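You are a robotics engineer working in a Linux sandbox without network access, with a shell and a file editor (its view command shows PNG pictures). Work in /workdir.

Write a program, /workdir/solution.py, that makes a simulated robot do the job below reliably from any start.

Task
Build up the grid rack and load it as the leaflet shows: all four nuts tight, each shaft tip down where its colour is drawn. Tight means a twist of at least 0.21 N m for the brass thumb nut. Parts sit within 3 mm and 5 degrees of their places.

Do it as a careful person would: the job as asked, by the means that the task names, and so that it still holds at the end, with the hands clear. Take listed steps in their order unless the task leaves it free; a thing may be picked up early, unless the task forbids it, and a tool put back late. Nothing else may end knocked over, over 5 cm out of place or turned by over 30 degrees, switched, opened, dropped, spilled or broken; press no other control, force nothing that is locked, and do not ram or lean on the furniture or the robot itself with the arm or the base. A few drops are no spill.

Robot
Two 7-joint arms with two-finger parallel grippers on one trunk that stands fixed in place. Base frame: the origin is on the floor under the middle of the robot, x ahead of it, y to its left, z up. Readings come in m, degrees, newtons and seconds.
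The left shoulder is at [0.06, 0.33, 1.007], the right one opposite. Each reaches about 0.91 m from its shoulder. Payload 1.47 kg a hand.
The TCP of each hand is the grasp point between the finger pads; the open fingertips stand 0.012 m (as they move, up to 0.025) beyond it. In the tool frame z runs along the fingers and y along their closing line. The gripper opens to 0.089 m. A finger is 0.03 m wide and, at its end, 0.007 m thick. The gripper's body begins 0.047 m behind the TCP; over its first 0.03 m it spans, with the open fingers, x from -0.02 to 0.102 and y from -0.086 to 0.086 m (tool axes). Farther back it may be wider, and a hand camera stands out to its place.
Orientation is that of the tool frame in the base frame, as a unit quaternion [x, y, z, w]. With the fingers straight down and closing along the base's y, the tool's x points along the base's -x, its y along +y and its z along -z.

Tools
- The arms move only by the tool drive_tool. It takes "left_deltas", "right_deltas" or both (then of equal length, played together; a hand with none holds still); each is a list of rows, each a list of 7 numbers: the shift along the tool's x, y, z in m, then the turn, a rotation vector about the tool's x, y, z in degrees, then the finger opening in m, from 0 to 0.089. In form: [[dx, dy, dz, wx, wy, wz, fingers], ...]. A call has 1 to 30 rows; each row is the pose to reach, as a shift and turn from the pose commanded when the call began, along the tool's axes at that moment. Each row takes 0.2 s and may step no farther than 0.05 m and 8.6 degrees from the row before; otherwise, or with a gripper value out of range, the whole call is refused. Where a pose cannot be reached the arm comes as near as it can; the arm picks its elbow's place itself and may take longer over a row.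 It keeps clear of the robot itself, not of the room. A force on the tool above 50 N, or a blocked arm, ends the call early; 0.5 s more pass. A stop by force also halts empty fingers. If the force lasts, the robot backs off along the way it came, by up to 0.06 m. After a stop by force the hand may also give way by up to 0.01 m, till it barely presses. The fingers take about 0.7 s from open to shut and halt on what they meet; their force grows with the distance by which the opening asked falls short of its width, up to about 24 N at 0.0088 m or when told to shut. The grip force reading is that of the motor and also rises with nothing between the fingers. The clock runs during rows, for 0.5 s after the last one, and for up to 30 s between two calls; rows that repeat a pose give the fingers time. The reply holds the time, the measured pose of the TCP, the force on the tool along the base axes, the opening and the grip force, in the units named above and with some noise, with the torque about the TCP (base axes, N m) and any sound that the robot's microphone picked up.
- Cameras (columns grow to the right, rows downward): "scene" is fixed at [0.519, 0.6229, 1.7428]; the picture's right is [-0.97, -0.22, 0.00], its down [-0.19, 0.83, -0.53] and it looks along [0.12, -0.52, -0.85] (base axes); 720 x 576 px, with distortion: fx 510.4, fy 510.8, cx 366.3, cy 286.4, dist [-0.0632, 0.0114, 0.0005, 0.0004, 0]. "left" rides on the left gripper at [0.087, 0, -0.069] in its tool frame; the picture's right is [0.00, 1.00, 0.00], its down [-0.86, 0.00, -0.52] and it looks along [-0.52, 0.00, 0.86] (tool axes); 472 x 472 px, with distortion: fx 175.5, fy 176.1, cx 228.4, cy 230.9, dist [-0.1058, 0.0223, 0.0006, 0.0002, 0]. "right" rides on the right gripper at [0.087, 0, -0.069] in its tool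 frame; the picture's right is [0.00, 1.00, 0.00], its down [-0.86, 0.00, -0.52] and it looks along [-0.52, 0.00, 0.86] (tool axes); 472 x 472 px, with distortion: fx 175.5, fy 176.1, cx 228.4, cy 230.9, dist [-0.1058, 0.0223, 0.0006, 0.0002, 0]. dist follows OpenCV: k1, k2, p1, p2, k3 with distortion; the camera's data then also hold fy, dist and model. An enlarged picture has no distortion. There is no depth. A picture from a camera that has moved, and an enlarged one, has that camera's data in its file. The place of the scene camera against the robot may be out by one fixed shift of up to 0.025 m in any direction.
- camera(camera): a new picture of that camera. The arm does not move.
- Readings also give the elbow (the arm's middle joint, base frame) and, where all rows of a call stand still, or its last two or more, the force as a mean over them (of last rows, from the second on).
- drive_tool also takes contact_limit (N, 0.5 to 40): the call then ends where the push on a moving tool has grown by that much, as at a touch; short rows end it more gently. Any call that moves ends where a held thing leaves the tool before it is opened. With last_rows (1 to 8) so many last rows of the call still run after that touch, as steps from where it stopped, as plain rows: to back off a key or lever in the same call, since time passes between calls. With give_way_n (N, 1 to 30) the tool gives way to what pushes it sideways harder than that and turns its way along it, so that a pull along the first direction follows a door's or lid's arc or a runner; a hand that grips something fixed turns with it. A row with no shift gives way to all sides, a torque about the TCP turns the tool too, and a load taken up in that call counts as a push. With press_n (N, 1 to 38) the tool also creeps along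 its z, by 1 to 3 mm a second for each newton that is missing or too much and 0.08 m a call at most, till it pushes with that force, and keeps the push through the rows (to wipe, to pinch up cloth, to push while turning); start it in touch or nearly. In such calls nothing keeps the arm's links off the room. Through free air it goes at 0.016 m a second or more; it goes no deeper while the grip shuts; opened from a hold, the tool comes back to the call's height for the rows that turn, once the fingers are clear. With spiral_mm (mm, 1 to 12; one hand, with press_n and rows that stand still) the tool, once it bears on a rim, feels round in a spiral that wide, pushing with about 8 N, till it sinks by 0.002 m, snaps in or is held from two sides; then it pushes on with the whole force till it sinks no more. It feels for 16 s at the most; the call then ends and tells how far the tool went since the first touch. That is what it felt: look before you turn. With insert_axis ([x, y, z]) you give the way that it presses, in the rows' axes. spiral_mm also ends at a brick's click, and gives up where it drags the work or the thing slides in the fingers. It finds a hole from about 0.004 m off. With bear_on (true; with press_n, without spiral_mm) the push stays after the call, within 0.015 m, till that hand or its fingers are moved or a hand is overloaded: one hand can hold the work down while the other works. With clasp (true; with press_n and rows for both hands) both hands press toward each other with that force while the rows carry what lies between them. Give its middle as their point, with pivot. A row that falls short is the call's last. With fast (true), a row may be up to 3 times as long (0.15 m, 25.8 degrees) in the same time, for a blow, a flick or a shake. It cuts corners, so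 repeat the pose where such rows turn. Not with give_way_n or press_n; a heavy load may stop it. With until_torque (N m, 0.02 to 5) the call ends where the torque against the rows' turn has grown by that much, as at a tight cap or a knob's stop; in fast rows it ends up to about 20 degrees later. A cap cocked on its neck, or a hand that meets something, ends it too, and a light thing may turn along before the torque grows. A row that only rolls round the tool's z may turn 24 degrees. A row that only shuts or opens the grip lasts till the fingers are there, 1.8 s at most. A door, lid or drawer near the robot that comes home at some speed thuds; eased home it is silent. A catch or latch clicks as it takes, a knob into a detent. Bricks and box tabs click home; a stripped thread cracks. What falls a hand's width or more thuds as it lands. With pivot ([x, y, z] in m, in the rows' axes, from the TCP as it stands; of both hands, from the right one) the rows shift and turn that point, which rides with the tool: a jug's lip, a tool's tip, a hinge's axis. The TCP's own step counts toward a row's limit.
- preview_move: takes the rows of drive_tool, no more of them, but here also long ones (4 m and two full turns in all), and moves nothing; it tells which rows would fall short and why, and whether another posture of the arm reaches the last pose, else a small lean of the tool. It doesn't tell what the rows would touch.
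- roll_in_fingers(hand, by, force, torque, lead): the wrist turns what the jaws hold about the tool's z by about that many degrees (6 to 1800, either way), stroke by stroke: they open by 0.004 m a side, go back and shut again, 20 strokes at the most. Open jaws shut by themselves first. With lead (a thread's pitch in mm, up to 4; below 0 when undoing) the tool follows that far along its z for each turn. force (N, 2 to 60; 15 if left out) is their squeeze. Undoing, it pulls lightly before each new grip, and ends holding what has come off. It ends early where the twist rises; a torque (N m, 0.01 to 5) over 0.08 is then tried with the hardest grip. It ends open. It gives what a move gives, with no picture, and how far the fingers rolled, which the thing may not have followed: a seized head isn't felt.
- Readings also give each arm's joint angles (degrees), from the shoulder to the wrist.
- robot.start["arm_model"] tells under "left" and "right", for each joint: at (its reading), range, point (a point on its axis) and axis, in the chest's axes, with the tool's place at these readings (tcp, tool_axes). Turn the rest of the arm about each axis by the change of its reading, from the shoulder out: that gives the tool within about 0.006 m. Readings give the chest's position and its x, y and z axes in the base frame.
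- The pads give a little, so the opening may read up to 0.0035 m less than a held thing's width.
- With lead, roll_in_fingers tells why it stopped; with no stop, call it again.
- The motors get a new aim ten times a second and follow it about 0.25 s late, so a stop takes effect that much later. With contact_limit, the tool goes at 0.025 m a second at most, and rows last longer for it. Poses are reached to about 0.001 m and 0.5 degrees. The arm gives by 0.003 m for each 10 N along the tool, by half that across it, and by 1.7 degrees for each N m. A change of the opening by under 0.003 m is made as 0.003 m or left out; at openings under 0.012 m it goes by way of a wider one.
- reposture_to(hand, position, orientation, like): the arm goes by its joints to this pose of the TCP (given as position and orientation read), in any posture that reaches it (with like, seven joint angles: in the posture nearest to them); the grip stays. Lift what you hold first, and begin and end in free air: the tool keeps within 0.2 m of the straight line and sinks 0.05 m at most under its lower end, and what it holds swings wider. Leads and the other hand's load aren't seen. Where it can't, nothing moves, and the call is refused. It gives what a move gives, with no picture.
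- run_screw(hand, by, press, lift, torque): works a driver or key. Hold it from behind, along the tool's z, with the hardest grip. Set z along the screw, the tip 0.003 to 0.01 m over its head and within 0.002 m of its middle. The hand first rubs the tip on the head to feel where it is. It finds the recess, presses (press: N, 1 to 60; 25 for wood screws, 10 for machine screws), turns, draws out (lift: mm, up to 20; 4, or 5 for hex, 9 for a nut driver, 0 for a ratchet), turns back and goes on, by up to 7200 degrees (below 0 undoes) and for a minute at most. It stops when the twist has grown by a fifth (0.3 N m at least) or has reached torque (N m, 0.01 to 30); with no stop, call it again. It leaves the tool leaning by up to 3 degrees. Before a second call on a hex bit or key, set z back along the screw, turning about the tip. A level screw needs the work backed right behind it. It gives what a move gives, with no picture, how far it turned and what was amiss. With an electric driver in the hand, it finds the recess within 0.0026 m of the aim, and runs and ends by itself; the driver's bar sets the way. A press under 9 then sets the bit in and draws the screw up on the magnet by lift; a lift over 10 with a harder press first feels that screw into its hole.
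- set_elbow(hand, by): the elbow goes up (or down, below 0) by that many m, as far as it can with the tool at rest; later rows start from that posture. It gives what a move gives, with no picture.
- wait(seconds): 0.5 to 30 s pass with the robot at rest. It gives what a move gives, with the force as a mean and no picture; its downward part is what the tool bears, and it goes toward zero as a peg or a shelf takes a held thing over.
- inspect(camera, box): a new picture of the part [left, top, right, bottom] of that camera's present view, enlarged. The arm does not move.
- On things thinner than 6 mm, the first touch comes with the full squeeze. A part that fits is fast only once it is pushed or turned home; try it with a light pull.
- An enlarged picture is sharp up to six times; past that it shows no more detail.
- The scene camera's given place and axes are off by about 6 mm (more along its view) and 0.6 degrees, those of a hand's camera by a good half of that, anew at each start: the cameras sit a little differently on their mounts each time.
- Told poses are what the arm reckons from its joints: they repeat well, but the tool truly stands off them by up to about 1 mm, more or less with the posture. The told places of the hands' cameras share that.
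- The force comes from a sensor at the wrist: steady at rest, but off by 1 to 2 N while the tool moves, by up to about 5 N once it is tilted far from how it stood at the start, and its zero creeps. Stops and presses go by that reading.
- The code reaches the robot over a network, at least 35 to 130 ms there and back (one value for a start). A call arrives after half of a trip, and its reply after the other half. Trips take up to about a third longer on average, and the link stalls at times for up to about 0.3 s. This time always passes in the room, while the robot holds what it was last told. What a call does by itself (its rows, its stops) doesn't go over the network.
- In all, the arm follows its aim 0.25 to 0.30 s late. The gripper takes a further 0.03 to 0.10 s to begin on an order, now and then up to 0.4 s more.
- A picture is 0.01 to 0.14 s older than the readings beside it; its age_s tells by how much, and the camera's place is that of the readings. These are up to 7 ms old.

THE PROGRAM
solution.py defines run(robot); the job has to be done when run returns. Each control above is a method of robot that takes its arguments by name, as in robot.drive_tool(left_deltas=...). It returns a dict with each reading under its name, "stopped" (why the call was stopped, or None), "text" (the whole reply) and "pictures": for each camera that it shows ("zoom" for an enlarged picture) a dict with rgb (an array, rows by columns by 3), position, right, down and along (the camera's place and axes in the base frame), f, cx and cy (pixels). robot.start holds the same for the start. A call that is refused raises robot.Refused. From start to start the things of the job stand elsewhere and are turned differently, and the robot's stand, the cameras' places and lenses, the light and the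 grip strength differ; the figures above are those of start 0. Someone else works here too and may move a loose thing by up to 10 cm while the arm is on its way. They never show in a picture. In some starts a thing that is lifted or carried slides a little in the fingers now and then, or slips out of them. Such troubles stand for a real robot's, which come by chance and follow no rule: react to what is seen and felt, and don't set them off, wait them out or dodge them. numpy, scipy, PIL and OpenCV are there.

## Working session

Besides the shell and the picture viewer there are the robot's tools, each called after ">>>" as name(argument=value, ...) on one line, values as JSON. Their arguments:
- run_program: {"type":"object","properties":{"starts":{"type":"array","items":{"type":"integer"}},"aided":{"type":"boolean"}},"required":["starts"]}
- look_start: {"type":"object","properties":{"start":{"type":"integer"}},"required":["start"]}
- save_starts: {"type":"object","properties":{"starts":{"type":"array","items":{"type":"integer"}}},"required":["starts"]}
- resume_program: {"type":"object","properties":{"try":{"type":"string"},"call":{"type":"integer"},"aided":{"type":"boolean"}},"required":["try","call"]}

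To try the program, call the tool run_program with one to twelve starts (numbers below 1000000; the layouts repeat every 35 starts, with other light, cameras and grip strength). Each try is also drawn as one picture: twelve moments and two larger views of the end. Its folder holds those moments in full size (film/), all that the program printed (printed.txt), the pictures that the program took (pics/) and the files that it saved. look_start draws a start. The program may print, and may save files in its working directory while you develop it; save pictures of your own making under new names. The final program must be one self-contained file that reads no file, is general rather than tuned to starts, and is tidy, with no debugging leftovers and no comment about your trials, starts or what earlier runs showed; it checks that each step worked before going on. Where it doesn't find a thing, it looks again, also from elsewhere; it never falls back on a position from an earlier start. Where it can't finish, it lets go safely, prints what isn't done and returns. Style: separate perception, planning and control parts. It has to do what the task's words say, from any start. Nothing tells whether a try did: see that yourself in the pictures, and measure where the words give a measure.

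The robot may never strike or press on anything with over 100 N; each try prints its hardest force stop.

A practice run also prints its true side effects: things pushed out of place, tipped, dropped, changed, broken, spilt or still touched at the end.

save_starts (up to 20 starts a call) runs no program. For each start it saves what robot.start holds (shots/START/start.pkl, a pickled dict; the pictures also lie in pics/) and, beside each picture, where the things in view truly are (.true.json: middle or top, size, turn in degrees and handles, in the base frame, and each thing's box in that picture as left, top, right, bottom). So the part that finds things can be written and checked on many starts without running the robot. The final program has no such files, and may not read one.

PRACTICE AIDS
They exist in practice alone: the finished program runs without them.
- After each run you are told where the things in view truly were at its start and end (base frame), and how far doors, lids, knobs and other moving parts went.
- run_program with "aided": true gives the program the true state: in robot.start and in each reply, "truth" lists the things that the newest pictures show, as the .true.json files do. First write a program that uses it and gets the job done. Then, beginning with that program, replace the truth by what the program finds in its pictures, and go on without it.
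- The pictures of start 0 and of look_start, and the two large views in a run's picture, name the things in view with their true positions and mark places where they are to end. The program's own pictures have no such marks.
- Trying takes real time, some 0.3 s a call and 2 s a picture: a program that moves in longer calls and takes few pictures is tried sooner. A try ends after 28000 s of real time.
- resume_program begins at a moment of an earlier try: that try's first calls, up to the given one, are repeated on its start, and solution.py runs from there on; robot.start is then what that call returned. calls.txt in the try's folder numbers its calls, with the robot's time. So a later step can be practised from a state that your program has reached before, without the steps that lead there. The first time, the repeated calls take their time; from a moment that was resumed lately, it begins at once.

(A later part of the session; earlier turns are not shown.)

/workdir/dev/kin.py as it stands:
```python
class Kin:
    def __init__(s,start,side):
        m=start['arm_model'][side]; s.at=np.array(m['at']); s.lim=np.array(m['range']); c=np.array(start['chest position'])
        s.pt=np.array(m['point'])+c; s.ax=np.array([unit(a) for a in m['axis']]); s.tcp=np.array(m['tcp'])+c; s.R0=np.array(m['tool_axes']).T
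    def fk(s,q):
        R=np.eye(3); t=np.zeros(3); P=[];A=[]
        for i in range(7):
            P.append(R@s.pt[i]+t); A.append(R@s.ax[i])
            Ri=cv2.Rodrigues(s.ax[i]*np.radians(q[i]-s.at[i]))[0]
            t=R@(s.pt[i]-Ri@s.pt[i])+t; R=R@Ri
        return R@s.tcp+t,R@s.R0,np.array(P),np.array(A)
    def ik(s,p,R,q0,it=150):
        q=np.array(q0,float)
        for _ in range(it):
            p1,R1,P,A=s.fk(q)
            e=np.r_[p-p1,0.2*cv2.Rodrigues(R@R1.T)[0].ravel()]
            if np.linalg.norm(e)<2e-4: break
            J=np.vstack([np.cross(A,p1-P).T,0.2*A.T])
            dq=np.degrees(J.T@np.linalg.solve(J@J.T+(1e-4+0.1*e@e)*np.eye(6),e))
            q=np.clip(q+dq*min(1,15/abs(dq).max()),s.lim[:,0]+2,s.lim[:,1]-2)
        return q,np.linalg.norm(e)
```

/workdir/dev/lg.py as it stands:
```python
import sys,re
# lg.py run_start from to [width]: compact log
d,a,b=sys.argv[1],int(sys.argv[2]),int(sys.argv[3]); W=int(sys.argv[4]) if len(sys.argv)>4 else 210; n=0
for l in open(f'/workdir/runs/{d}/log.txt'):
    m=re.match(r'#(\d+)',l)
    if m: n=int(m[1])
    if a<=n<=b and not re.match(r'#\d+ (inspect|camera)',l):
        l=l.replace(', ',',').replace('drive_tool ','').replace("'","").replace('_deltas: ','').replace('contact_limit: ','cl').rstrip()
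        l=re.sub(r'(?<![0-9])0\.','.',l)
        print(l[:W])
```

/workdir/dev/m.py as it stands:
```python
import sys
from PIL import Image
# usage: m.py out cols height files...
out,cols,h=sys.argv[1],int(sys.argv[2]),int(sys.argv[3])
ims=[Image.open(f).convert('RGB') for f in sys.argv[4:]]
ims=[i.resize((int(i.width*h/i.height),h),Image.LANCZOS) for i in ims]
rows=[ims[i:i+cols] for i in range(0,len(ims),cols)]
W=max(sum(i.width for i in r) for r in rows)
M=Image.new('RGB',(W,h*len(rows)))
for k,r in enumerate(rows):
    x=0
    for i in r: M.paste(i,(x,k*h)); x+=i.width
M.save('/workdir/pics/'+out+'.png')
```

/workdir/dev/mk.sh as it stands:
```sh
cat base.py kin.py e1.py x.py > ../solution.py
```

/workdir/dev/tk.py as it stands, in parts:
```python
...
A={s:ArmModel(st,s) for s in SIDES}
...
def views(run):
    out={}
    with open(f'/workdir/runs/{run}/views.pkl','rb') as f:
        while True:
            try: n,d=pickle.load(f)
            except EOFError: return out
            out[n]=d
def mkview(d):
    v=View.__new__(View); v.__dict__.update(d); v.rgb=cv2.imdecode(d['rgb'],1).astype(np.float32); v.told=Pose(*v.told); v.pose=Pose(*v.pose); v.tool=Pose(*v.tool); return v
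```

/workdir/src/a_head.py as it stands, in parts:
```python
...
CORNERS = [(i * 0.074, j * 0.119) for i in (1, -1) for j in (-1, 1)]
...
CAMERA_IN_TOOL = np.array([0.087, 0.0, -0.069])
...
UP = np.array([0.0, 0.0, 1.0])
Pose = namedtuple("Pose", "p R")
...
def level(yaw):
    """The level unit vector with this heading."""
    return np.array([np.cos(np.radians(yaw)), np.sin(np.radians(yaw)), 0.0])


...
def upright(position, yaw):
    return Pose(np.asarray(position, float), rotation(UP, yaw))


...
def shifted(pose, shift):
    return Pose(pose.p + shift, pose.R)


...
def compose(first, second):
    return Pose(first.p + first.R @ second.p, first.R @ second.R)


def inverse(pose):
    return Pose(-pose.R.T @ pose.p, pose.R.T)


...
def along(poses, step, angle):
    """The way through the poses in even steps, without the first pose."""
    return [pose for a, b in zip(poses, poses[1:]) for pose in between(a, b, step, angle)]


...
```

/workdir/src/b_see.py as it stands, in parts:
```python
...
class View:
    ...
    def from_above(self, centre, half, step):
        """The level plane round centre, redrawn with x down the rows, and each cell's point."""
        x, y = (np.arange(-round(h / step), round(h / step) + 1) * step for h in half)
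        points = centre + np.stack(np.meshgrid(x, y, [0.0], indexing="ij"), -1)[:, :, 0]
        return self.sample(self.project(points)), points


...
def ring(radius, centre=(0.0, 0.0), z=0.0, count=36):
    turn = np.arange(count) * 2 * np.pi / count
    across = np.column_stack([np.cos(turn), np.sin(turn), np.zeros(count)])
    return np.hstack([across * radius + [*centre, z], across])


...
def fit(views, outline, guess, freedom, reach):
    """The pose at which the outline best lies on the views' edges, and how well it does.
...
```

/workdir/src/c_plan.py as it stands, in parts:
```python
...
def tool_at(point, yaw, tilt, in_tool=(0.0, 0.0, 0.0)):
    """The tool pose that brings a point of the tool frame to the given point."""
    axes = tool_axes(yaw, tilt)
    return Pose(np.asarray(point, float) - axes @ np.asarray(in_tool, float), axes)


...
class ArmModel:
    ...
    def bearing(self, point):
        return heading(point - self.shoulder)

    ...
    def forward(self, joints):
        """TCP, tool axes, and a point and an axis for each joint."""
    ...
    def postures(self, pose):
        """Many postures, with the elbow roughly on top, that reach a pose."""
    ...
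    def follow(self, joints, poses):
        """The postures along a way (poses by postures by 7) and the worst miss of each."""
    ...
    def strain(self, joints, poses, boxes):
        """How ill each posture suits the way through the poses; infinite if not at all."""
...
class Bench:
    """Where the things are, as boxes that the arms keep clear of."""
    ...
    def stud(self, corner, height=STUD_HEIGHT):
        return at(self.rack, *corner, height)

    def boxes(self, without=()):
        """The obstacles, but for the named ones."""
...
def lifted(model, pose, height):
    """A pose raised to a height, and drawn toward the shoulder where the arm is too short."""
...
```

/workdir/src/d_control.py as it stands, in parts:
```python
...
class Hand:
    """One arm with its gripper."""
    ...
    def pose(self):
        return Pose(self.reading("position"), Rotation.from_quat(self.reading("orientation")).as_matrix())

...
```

View /workdir/pics/m.png

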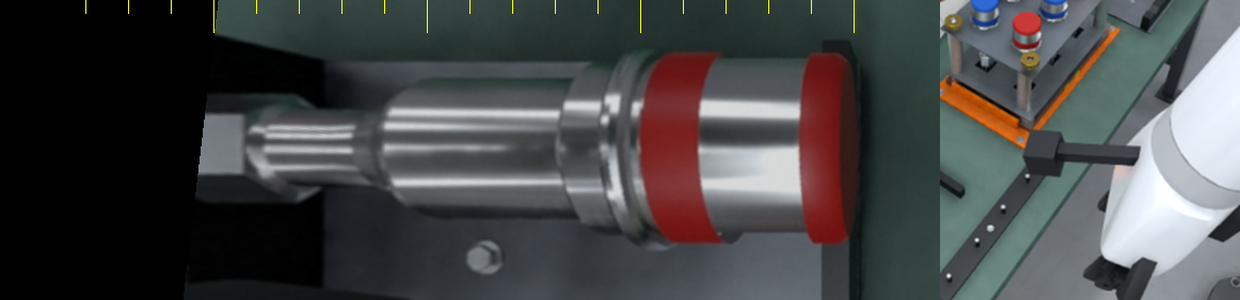

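```bash
cd /workdir && f(){ python3 dev/lg.py $1 $2 $3 ${4:-140} | sed 's/ T\[.*\]//; s/stopped in row/R/; s/(left hand): //'; }; f 022_start0 268 277; echo; f 022_start12 332 338; echo; for s in 0 3 5 6 12 15; do python3 - <<E
import re
L=open('/workdir/runs/022_start$s/log.txt').read()
for blk in L.split('== ')[1:]:
    if not blk.startswith('fit_spacer'): continue
    loc=re.findall(r'>> locate \[\[(.*?)\]\] -> (.*)',blk)
    if len(loc)<4: continue
    g=lambda t:[float(x) for x in t.strip('[]').split(',')] if t!='None' else None
    top,end=g(loc[2][1]),g(loc[3][1]); st=g(loc[1][1])
    T=re.findall(r'T ll spacer \[(.*?)\] yaw .*? tilt (\d+) \[0.9',blk)
    n=blk.count("'contact_limit': 4.0")
    print($s,blk[12:28].split('\n')[0],'stud',st and [round(a-b,1) for a,b in zip(st[:2],g(loc[1][0]))],'top',top[:2],'end-top',end and [round(a-b,1) for a,b in zip(end[:2],top)],'T',T[:1],'tries',n)
E
done
```

```text
#268 t519 {left2} p[.6381,-.0352,.9586] q[32,21,1,113,1,1,-1] F[-.1,.6,.6] w.0367 g.0
   T ll spacer [.646,-.039,.834] yaw -127.0 tilt 0 [.78,.887]
   T thumb nut [.646,-.039,.905] yaw 160.0 tilt 0 [.897,.912]
>> locate [[645.8,-40.0,907.5]] -> [646.3,-40.6,916.0]
>> nut_height  -> .01259
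== load_shaft [[.0413 -.0792] red]
#270 t521 {left8} p[.5426,-.0157,1.1952] q[27,-9,8,113,12,26,-13] F[.3,1.3,.3] w.0577 g.1
#271 t522 {right1} p[.3775,-.4667,1.1208] q[-18,-37,-4,129,-3,74,0] F[.0,.1,.3] w.048 g.0
#272 t524 reposture_to {hand: right} p[.6494,-.1466,1.0793] q[25,34,-14,51,8,95,15] F[.2,.4,-.8] w.048 g.1
#273 t527 {right7} p[.6775,-.1386,.8487] q[26,42,-12,78,9,61,14] F[-.5,.4,-.4] w.048 g.1
>> find_shafts  -> [[blue P([750.6,-196.3,780.1] [-.7,90.0,.7])] [red P([750.6,-138.8,780.1] [.6,90.0,-.6])]]
#275 t528 {right1} p[.6771,-.1371,.8274] q[26,44,-12,78,9,59,13] F[-.3,.2,-.1] w.048 g.0
#276 t531 {right10,cl5.0} p[.6781,-.1378,.779] q[26,48,-12,79,11,54,12] F[-.1,.6,.1] w.048 g.1
#277 t532 {right1} p[.6784,-.1393,.779] q[26,48,-13,79,11,54,12] F[-.1,-2.2,.2] w.0398 g23.8
!! load_shaft the fingers missed the part
== load_shaft [[.0413 -.0792] red]

   T ded shaft [.764,.002,.848] yaw 100.0 tilt 0 [.758,.938]
>> locate [[762.2,.9,932.7]] -> [763.5,1.9,935.3]
== load_shaft [[.0413 0] blue]
#333 t647 {left9} p[.5439,-.0147,1.1965] q[11,-10,22,113,18,27,-18] F[1.5,-.4,1.0] w.0576 g.1 stops so far: 1
#334 t651 {right17} p[.6795,-.199,.8497] q[20,39,-11,82,8,60,8] F[.7,-.7,-.7] w.0484 g.1 stops so far: 1
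>> find_shafts  -> [[blue P([751.9,-199.7,780.7] [1.4,90.0,-1.4])] [blue P([751.8,-255.7,780.7] [-1.0,90.0,1.0])]]
#336 t652 {right1} p[.6789,-.1975,.8275] q[20,41,-11,83,8,57,9] F[.7,-.8,-.9] w.0484 g.1 stops so far: 1
#337 t655 {right10,cl5.0} p[.6789,-.1972,.7785] q[20,45,-10,85,9,51,8] F[.5,-.3,-.6] w.0484 g.0 stops so far: 1
#338 t656 {right1} p[.679,-.1963,.7796] q[20,44,-10,85,9,51,8] F[.9,1.2,-.4] w.036 g28.0 stops so far: 1
!! load_shaft the fingers missed the part
== load_shaft [[.0413 0] blue]

0 [0.074 -0.119]] stud [0.9, -1.2] top [757.9, -23.1] end-top [0.2, 0.4] T [('0.758, -0.021, 0.976', '0')] tries 1
0 [0.074 0.119]] stud [1.6, -0.8] top [752.3, 203.8] end-top [-0.2, 0.5] T [('0.752, 0.205, 0.976', '0')] tries 1
0 [-0.074 -0.119]] stud [1.0, -0.6] top [609.6, -21.1] end-top [0.3, 0.3] T [('0.61, -0.019, 0.976', '0')] tries 1
0 [-0.074 0.119]] stud [0.7, 1.3] top [607.5, 207.1] end-top [-0.2, 0.4] T [('0.607, 0.209, 0.976', '0')] tries 4
3 [0.074 -0.119]] stud [1.2, -0.5] top [759.9, -21.3] end-top [-0.2, -0.5] T [('0.758, -0.021, 0.975', '0')] tries 3
3 [0.074 0.119]] stud [1.9, -0.2] top [755.4, 205.8] end-top [0.8, -0.4] T [('0.754, 0.206, 0.977', '0')] tries 1
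3 [-0.074 -0.119]] stud [0.4, -1.5] top [611.4, -16.7] end-top [-0.2, 0.1] T [('0.61, -0.016, 0.975', '0')] tries 3
3 [-0.074 0.119]] stud [2.1, -2.0] top [608.4, 205.7] end-top [0.6, 0.1] T [('0.607, 0.206, 0.976', '0')] tries 1
5 [0.074 -0.119]] stud [0.5, -0.3] top [760.5, -66.8] end-top [0.4, -0.2] T [('0.759, -0.068, 0.977', '0')] tries 1
5 [0.074 0.119]] stud [0.5, 0.1] top [755.3, 161.3] end-top None T [('0.754, 0.16, 0.977', '0')] tries 1
5 [-0.074 -0.119]] stud [0.5, -0.6] top [617.8, -61.8] end-top [-1.1, -0.2] T [('0.616, -0.063, 0.978', '1')] tries 1
6 [0.074 -0.119]] stud [0.3, -0.7] top [760.2, -20.0] end-top [-0.8, 0.0] T [('0.759, -0.02, 0.977', '0')] tries 1
6 [0.074 0.119]] stud [0.8, -0.5] top [755.2, 206.6] end-top [-0.4, 0.1] T [('0.754, 0.207, 0.976', '0')] tries 1
6 [-0.074 -0.119]] stud [0.0, -0.9] top [611.0, -18.0] end-top [-0.2, -0.1] T [('0.61, -0.018, 0.975', '0')] tries 1
6 [-0.074 0.119]] stud [1.7, -2.2] top [607.7, 209.6] end-top [-0.7, 0.1] T [('0.607, 0.21, 0.976', '0')] tries 16
12 [0.074 -0.119]] stud [0.6, -0.6] top [758.8, -21.1] end-top [-0.9, -0.4] T [('0.759, -0.021, 0.976', '1')] tries 1
12 [0.074 0.119]] stud [0.6, -1.1] top [755.8, 207.2] end-top [-0.1, 0.4] T [('0.756, 0.208, 0.977', '0')] tries 1
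12 [-0.074 -0.119]] stud [0.7, -1.0] top [613.8, -16.3] end-top [0.5, -1.0] T [('0.614, -0.017, 0.978', '1')] tries 1
15 [0.074 -0.119]] stud [1.0, -0.3] top [757.1, 27.2] end-top [-0.4, 0.1] T [('0.756, 0.027, 0.976', '0')] tries 1
15 [0.074 0.119]] stud [1.2, -0.1] top [755.4, 253.1] end-top [-0.3, 0.2] T [('0.754, 0.253, 0.977', '0')] tries 1
15 [-0.074 -0.119]] stud [0.1, -0.7] top [613.7, 28.3] end-top [0.2, 0.7] T [('0.613, 0.029, 0.976', '0')] tries 1
15 [-0.074 0.119]] stud [0.4, 0.2] top [606.8, 255.5] end-top [-0.7, -0.3] T [('0.606, 0.255, 0.977', '0')] tries 1
```

```bash
cd /workdir && python3 - <<'E'
exec(open('/workdir/dev/tk.py').read())
V=views('022_start6')
out=[]
for n,d in V.items():
    t=Pose(*d['tool']); c=Pose(*d['told']); r=compose(inverse(t),c)
    if np.linalg.norm(r.p)<.2 and 40<n<270: out.append((n,(np.linalg.norm(r.p-CAMERA_IN_TOOL)*1e3).round(1)))
print(' '.join('%d:%s'%x for x in out))
E
python3 dev/lg.py 022_start6 118 127 170 | sed 's/ F\[.*\]//'; ls runs/022_start6/pics | head -3; python3 -c "
import json,glob
f=sorted(glob.glob('/workdir/runs/022_start6/pics/*.json'))[30]; print(f,open(f).read()[:600])"
```

```text
41:1.7 43:1.6 45:0.8 47:0.8 51:0.9 57:1.2 58:1.1 65:0.9 69:0.9 75:0.5 76:0.5 83:1.0 87:0.8 93:1.7 94:0.9 101:0.5 105:0.7 111:2.7 112:3.5 179:0.7 183:1.3 185:2.3 187:0.4 189:1.7 191:0.7 193:1.1 195:0.9 197:1.9 202:1.1 204:1.5 205:1.8 206:2.0 208:1.3 216:0.9 218:0.8 224:0.9 225:1.0 239:1.0 241:1.1
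#118 t192 {left1} p[.6498,.1938,1.0036] q[23,5,-5,131,27,-9,-23] w.0224 g28.1
#119 t194 {left7,cl4.0} p[.6497,.1944,1.0028] q[22,5,-4,132,27,-9,-23] w.0224 g26.8 stopped in row 4 (left hand): CONTACT
#120 t195 {left1} p[.6496,.1936,1.0047] q[27,5,-10,131,26,-8,-22] w.0224 g28.0
#121 t196 {left1} p[.6454,.1954,1.0039] q[28,4,-10,132,25,-8,-22] w.0224 g27.9
#122 t197 {left1} p[.6451,.1952,1.0055] q[28,4,-10,132,26,-8,-21] w.0224 g28.3
#123 t198 {left8,cl4.0} p[.6462,.1953,1.0028] q[18,4,-1,132,25,-9,-22] w.0224 g27.7 stopped in row 5 (left hand): CONTACT
#124 t199 {left1} p[.6456,.1948,1.0045] q[21,4,-4,132,25,-8,-22] w.0224 g27.8
#125 t200 {left1} p[.6493,.1964,1.0048] q[19,4,-2,132,25,-9,-22] w.0224 g28.0
#126 t201 {left1} p[.6492,.1959,1.0043] q[19,4,-2,132,25,-8,-22] w.0224 g28.3
#127 t203 {left7,cl4.0} p[.6487,.1961,1.0027] q[21,4,-4,132,25,-9,-22] w.0224 g27.8 stopped in row 4 (left hand): CONTACT
000_left.json
000_left.png
000_right.json
/workdir/runs/022_start6/pics/102_zoom.json {"position": [0.7951, 0.2003, 1.0442], "right": [-0.172, -0.9851, 0.0049], "down": [-0.9235, 0.1595, -0.3488], "along": [0.3429, -0.0645, -0.9372], "f": 1333.6, "cx": 266.8, "cy": -289.6, "age_s": 0.042}
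```

```bash
cd /workdir && python3 - <<'E'
exec(open('/workdir/dev/tk.py').read())
def sv(run,n,name):
    V=views(run); n=min(V,key=lambda k:abs(k-n)); Image.fromarray(mkview(V[n]).rgb.astype(np.uint8)).save(f'/workdir/pics/{name}.png'); print(run,n)
sv('022_start12',256,'a'); sv('022_start5',110,'b'); sv('022_start3',510,'c'); sv('022_start15',140,'d'); sv('022_start12',147,'e'); sv('022_start3',568,'f')
E
python3 dev/m.py m 3 430 pics/[a-f].png
```

```text
022_start12 256
022_start5 110
022_start3 511
022_start15 140
022_start12 147
022_start3 566
```

View /workdir/pics/m.png

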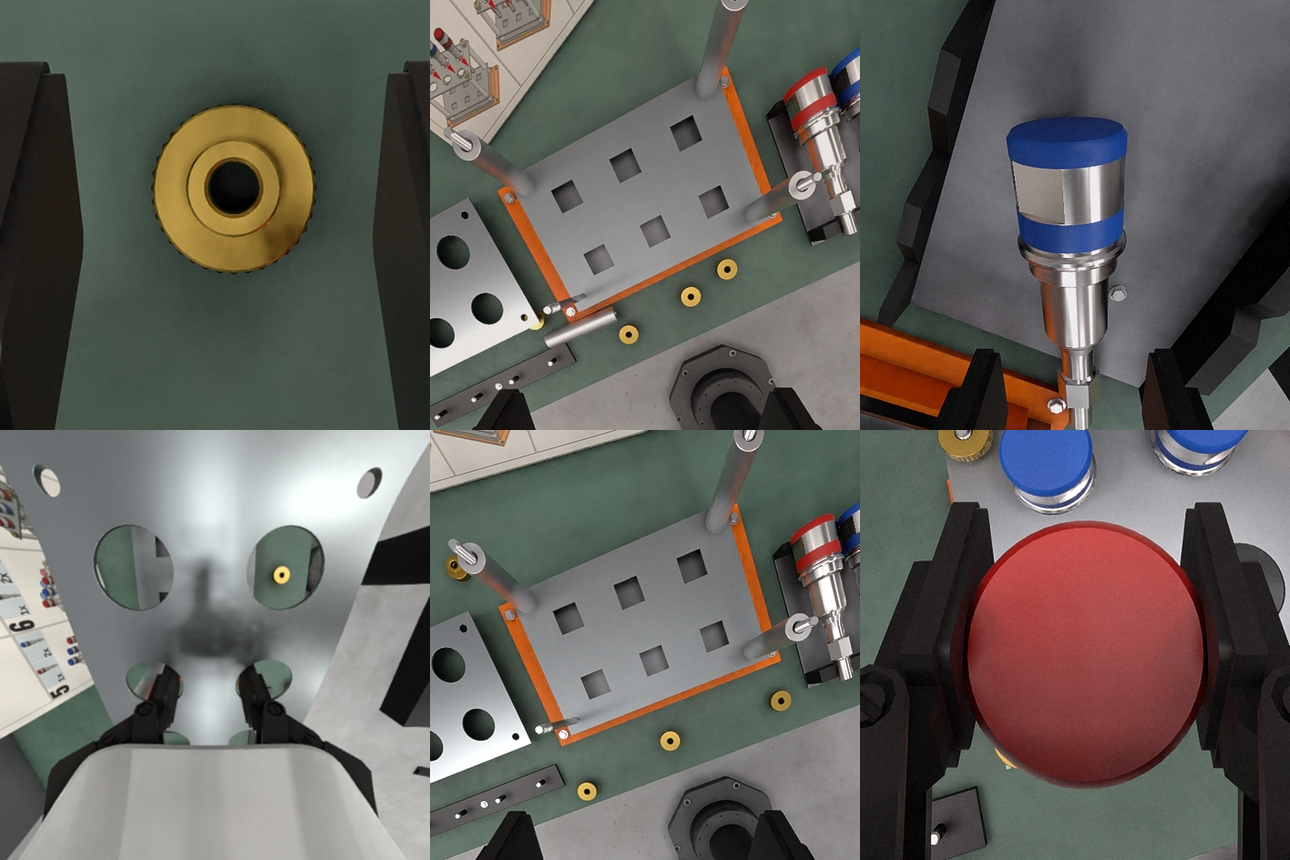

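```bash
cd /workdir && cat >> dev/tk.py <<'E'
def rect(v,c,half,step,name,grid=.02):
    im,pts=v.from_above(np.array(c,float),half,step); im=np.clip(np.nan_to_num(im)**.75*4.2,0,255).astype(np.uint8)[::-1,::-1].copy(); pts=pts[::-1,::-1]
    for ax,vals in((0,pts[:,0,0]),(1,pts[0,:,1])):
        for g in np.arange(np.ceil(vals.min()/grid)*grid,vals.max(),grid):
            k=int(np.abs(vals-g).argmin())
            if ax==0: im[k,::6]=(255,255,0); cv2.putText(im,'%d'%round(g*1e3),(0,k),0,.35,(255,255,0))
            else: im[::6,k]=(255,255,0); cv2.putText(im,'%d'%round(g*1e3),(k,10),0,.35,(255,255,0))
    Image.fromarray(im).save('/workdir/pics/'+name+'.png')
E
python3 - <<'E'
exec(open('/workdir/dev/tk.py').read())
V=views('022_start3')
for n,d in V.items():
    if 300<n<312 or 512<n<560: print(n,np.round(d['told'][0],3),end='; ')
E
```

```text
302 [0.636 0.105 1.144]; 304 [0.633 0.394 1.142]; 309 [0.641 0.041 1.143]; 311 [ 0.63  -0.249  1.144]; 516 [0.641 0.04  1.145]; 518 [ 0.629 -0.251  1.143]; 521 [ 0.705 -0.247  0.916]; 527 [0.642 0.04  1.144]; 529 [ 0.628 -0.251  1.144]; 534 [ 0.701 -0.249  0.916]; 539 [0.638 0.043 1.143]; 541 [ 0.628 -0.251  1.143]; 544 [ 0.699 -0.249  0.916]; 550 [ 0.761 -0.421  0.918]; 557 [ 0.622 -0.081  1.264]; 
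```

```bash
cd /workdir && python3 - <<'E'
exec(open('/workdir/dev/tk.py').read())
V=views('022_start3')
rect(mkview(V[304]),(.68,.39,.74),(.15,.17),.0006,'a')
rect(mkview(V[541]),(.68,-.27,.74),(.15,.22),.0006,'b')
V=views('022_start6'); import re
L=open('/workdir/runs/022_start6/log.txt').read()
n=int(re.search(r'#(\d+) inspect',L[L.index('== start_nut')-400:])[1])
print([ (n,np.round(d['told'][0],2).tolist()) for n,d in V.items() if 205<n<220])
E
python3 dev/m.py m 2 500 pics/[ab].png
```

```text
[(206, [0.7, 0.07, 1.03]), (208, [0.72, 0.01, 1.0]), (216, [0.7, 0.09, 1.16]), (218, [0.57, 0.04, 0.93])]
```

View /workdir/pics/m.png

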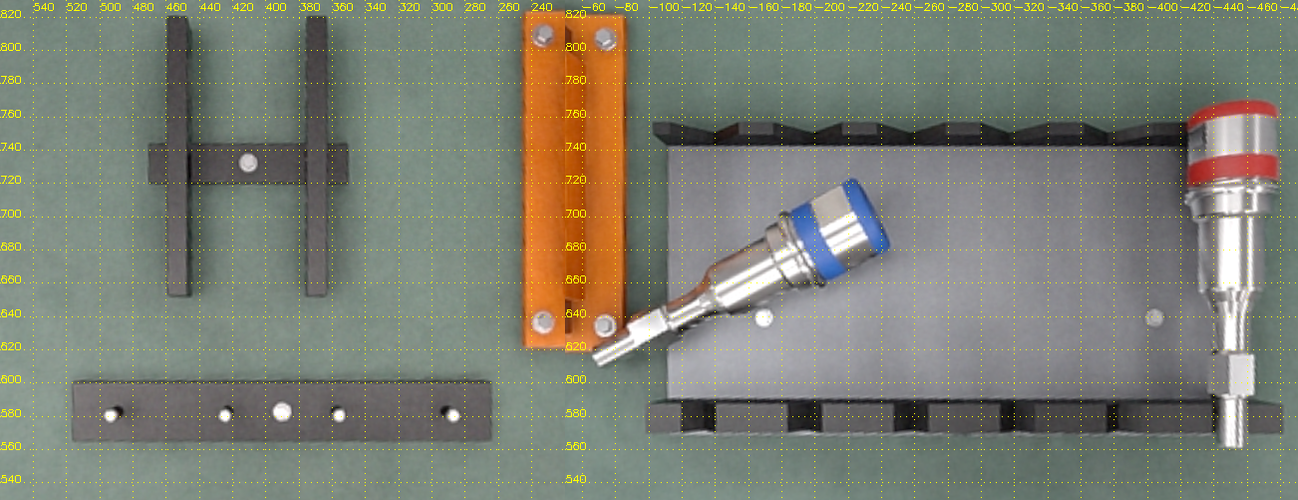

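```bash
cd /workdir
python3 - <<'E'
exec(open('/workdir/dev/tk.py').read())
v=mkview(views('022_start12')[256]); g=upright([.879,.271,.752],0)
for r in (.0138,.0075,.0049):
    p,q=fit([v],ring(r,count=60),g,(.006,.006,.012,0,0,0),.0015 if r<.01 else .003); print(r,p.p*1e3,round(q,2)); g=upright(np.append(p.p[:2],.755),0)
print(v.pose.p)
m=A['left']; B=Bench(upright([.72,.08,.78],0))
def sig(q):
    tcp,tool,pts,ax=m.forward(np.atleast_2d(np.array(q,float))); J=np.concatenate([np.cross(ax,tcp[:,None]-pts),.2*ax],2); return np.linalg.svd(J,compute_uv=False)[:,-1].round(3)
print(sig([[23,5,-5,131,27,-9,-23],[8,11,-14,152,-9,-34,7],[6,28,4,98,-10,2,8],[25,11,4,121,-20,-4,18],[15,43,-8,64,6,53,-3],[-14,12,17,132,-169,16,167],[32,30,4,129,5,-24,-6],[14,50,4,53,12,73,-76]]))
sp=np.array([.582,.292,.838]); stud=B.stud(CORNERS[0]); yaw=m.bearing(stud)
grip=tool_at(sp,m.bearing(sp)/2,51.6); over=tool_at(stud+UP*.097,yaw,51.6); beside=shifted(over,UP*.015-level(yaw)*.04)
way=[lifted(m,grip,1.08),shifted(grip,UP*.05),grip,shifted(grip,UP*.16),beside,over,shifted(over,-UP*.13)]
J=m.postures(way[0]); c=m.strain(J,way,B.boxes())
for k in np.argsort(c)[:4]: print(J[k].round(),c[k].round(1))
k=np.abs(J[:,[2,4]]).sum(1).argmin(); print('nat',J[k].round(),c[k]); tr,miss=m.follow(J[k:k+1],along(way,.025,6)); print(tr[::4,0].round(),miss)
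E
```

```text
0.0138 [878.1678 271.4135 748.183 ] 0.97
0.0075 [878.1556 271.3968 757.3022] 1.0
0.0049 [878.1709 271.3812 757.1251] 1.0
[0.8789 0.2698 0.9305]
[0.006 0.04  0.041 0.017 0.053 0.041 0.046 0.039]
[ -77.  -20.   62.  116. -124.  -31.  131.] 25.2
[  1. -19.   2. 143.  -7.   4.   8.] inf
[  8. -19.  -6. 142. -19.   5.  17.] inf
[ 13. -19. -11. 142. -25.   6.  22.] inf
nat [ -2. -19.   6. 143.  -1.   4.   3.] inf
[[  -2.  -19.    6.  143.   -1.    4.    3.]
 [ -16.   -8.   21.  150.   -1.  -14.    4.]
 [ -22.   13.   32.  151.   17.  -35.  -15.]
 [ -21.   19.   31.  150.   17.  -41.  -17.]
 [ -26.   -2.   33.  151.    8.  -21.   -4.]
 [ -31.   -6.   39.  144.   -3.  -11.    8.]
 [-127.   -7.  142.  130.   -3.   -8.    8.]
 [-148.  -17.  169.  114.    1.   -3.    4.]
 [-149.  -30.  172.   93.    8.    5.   -5.]
 [-148.  -45.  172.   74.   15.    9.  -11.]
 [-148.  -53.  172.   75.   23.    1.  -19.]] [0.0478]
```

```bash
cd /workdir; wc -l src/*.py; cat src/mk.sh; cat src/a_head.py
```

```text
  160 src/a_head.py
  421 src/b_see.py
  401 src/c_plan.py
  202 src/d_control.py
  567 src/e_job.py
 1751 total
cd /workdir/src
if [ -n "$1" ]; then cat [a-f]_*.py ../dev/dbg.py ../dev/$1 > ../solution.py; else cat [a-f]_*.py > ../solution.py; fi
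python3 -m py_compile ../solution.py
"""Builds the grid rack and loads it as the leaflet shows.

The file has four parts: perception (pictures to places), planning (places to
tool poses and arm postures), control (poses to robot calls) and the job.
Lengths are in metres, angles in degrees, forces in newtons.
"""
import copy
import itertools
from collections import namedtuple

import cv2
import numpy as np
from scipy.optimize import least_squares
from scipy.spatial.transform import Rotation

# ---------------------------------------------------------------------------
# Sizes of the parts. The rack's frame has its origin in the middle of the
# lower plate's top face, x toward the back row and y to the left.
# ---------------------------------------------------------------------------
PLATE_HALF = (0.090, 0.135)
PLATE_THICKNESS = 0.003
PLATE_STAND_HEIGHT = 0.022
CELLS = [(i * 0.0413, j * 0.0792) for i in (1, -1) for j in (1, 0, -1)]
CORNERS = [(i * 0.074, j * 0.119) for i in (1, -1) for j in (-1, 1)]
SQUARE_HALF = 0.0143
CELL_RADIUS = 0.0223
CORNER_HOLE_RADIUS = 0.0052
NEST_HALF = (0.100, 0.165)
NEST_DEPTH = 0.037
TABLE_DEPTH = 0.040
STUD_RADIUS = 0.004
STUD_TOP_RADIUS = 0.0032
STUD_HEIGHT = 0.126
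SPACER_RADIUS = 0.0113
SPACER_MOUTH_RADIUS = 0.0055
SPACER_BORE_RADIUS = 0.0045
SPACER_LENGTH = 0.106
SPACER_STAND_HEIGHT = 0.006
DECK_HEIGHT = SPACER_LENGTH + PLATE_THICKNESS
NUT_RADIUS = 0.014
NUT_BORE_RADIUS = 0.0049
NUT_HEIGHT = 0.015
THREAD_PITCH = 0.00125
SHAFT_LENGTH = 0.180
HEAD_RADIUS = 0.022
HEAD_LENGTH = 0.044
BODY_RADIUS = 0.016
# A shaft's frame has its origin in the middle of the cap and z pointing out of it.
# Its round stretches, as depths under the cap and a radius:
SHAFT_CAP = (0.0, 0.0073, 0.0222)
SHAFT_WAIST = (0.010, 0.025, 0.0196)
SHAFT_BAND = (0.028, 0.039, 0.0222)
SHAFT_BODY = (0.056, 0.095, 0.0158)
SHAFT_TIP = (0.154, 0.180, 0.007)
# The leaflet's board leans back; its view from above is drawn to scale.
LEAFLET_SLANT = 60.0
LEAFLET_HALF = (0.152, 0.212)
LEAFLET_MIDDLE_FROM_MAP = (0.087, 0.151)
MAP_HEIGHT = 0.060
MAP_SCALE = 0.277

# The hand, in the tool frame.
FINGER_HALF_WIDTH = 0.015
FINGER_THICKNESS = 0.007
FULL_OPENING = 0.089
CAMERA_IN_TOOL = np.array([0.087, 0.0, -0.069])

SIDES = ("left", "right")
SHAFT_COLOURS = ("red", "blue")
UP = np.array([0.0, 0.0, 1.0])

Pose = namedtuple("Pose", "p R")


class Failure(Exception):
    """A step could not be done."""


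def unit(vector):
    vector = np.asarray(vector, float)
    return vector / np.linalg.norm(vector)


def rotation(axis, degrees):
    return Rotation.from_rotvec(unit(axis) * np.radians(degrees)).as_matrix()


def heading(vector):
    return np.degrees(np.arctan2(vector[1], vector[0]))


def level(yaw):
    """The level unit vector with this heading."""
    return np.array([np.cos(np.radians(yaw)), np.sin(np.radians(yaw)), 0.0])


def wrapped(degrees, period=360.0):
    return (degrees + period / 2) % period - period / 2


def angle_between(first, second):
    return np.degrees(Rotation.from_matrix(first.T @ second).magnitude())


def upright(position, yaw):
    return Pose(np.asarray(position, float), rotation(UP, yaw))


def at(frame, x, y, z=0.0):
    """A point of a frame, in base coordinates."""
    return frame.p + frame.R @ np.array([x, y, z])


def shifted(pose, shift):
    return Pose(pose.p + shift, pose.R)


def turned(pose, centre, axis, degrees):
    turn = rotation(axis, degrees)
    return Pose(centre + turn @ (pose.p - centre), turn @ pose.R)


def nudged(pose, change):
    """A pose after a shift and a rotation vector (radians) in its own axes."""
    return Pose(pose.p + pose.R @ change[:3], pose.R @ cv2.Rodrigues(np.array(change[3:6], float))[0])


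def compose(first, second):
    return Pose(first.p + first.R @ second.p, first.R @ second.R)


def inverse(pose):
    return Pose(-pose.R.T @ pose.p, pose.R.T)


def blend(start, end, share):
    turn = Rotation.from_matrix(start.R.T @ end.R).as_rotvec()
    return Pose(start.p + (end.p - start.p) * share, start.R @ Rotation.from_rotvec(turn * share).as_matrix())


def between(start, end, step, angle):
    """Poses that lead from start to end in even steps, without the start."""
    count = max(1, np.linalg.norm(end.p - start.p) / step, angle_between(start.R, end.R) / angle)
    return [blend(start, end, share) for share in np.linspace(0, 1, int(np.ceil(count)) + 1)[1:]]


def along(poses, step, angle):
    """The way through the poses in even steps, without the first pose."""
    return [pose for a, b in zip(poses, poses[1:]) for pose in between(a, b, step, angle)]


def nearest_on(way, pose):
    """The pose on a way that lies nearest to the given one."""
    vectors = np.array([[*each.p, *0.1 * each.R.ravel()] for each in (*way, pose)])
    spans, offsets = np.diff(vectors[:-1], axis=0), vectors[-1] - vectors[:-2]
    shares = np.clip((spans * offsets).sum(1) / ((spans ** 2).sum(1) + 1e-12), 0, 1)
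    k = np.linalg.norm(offsets - spans * shares[:, None], axis=1).argmin()
    return blend(way[k], way[k + 1], shares[k])
```

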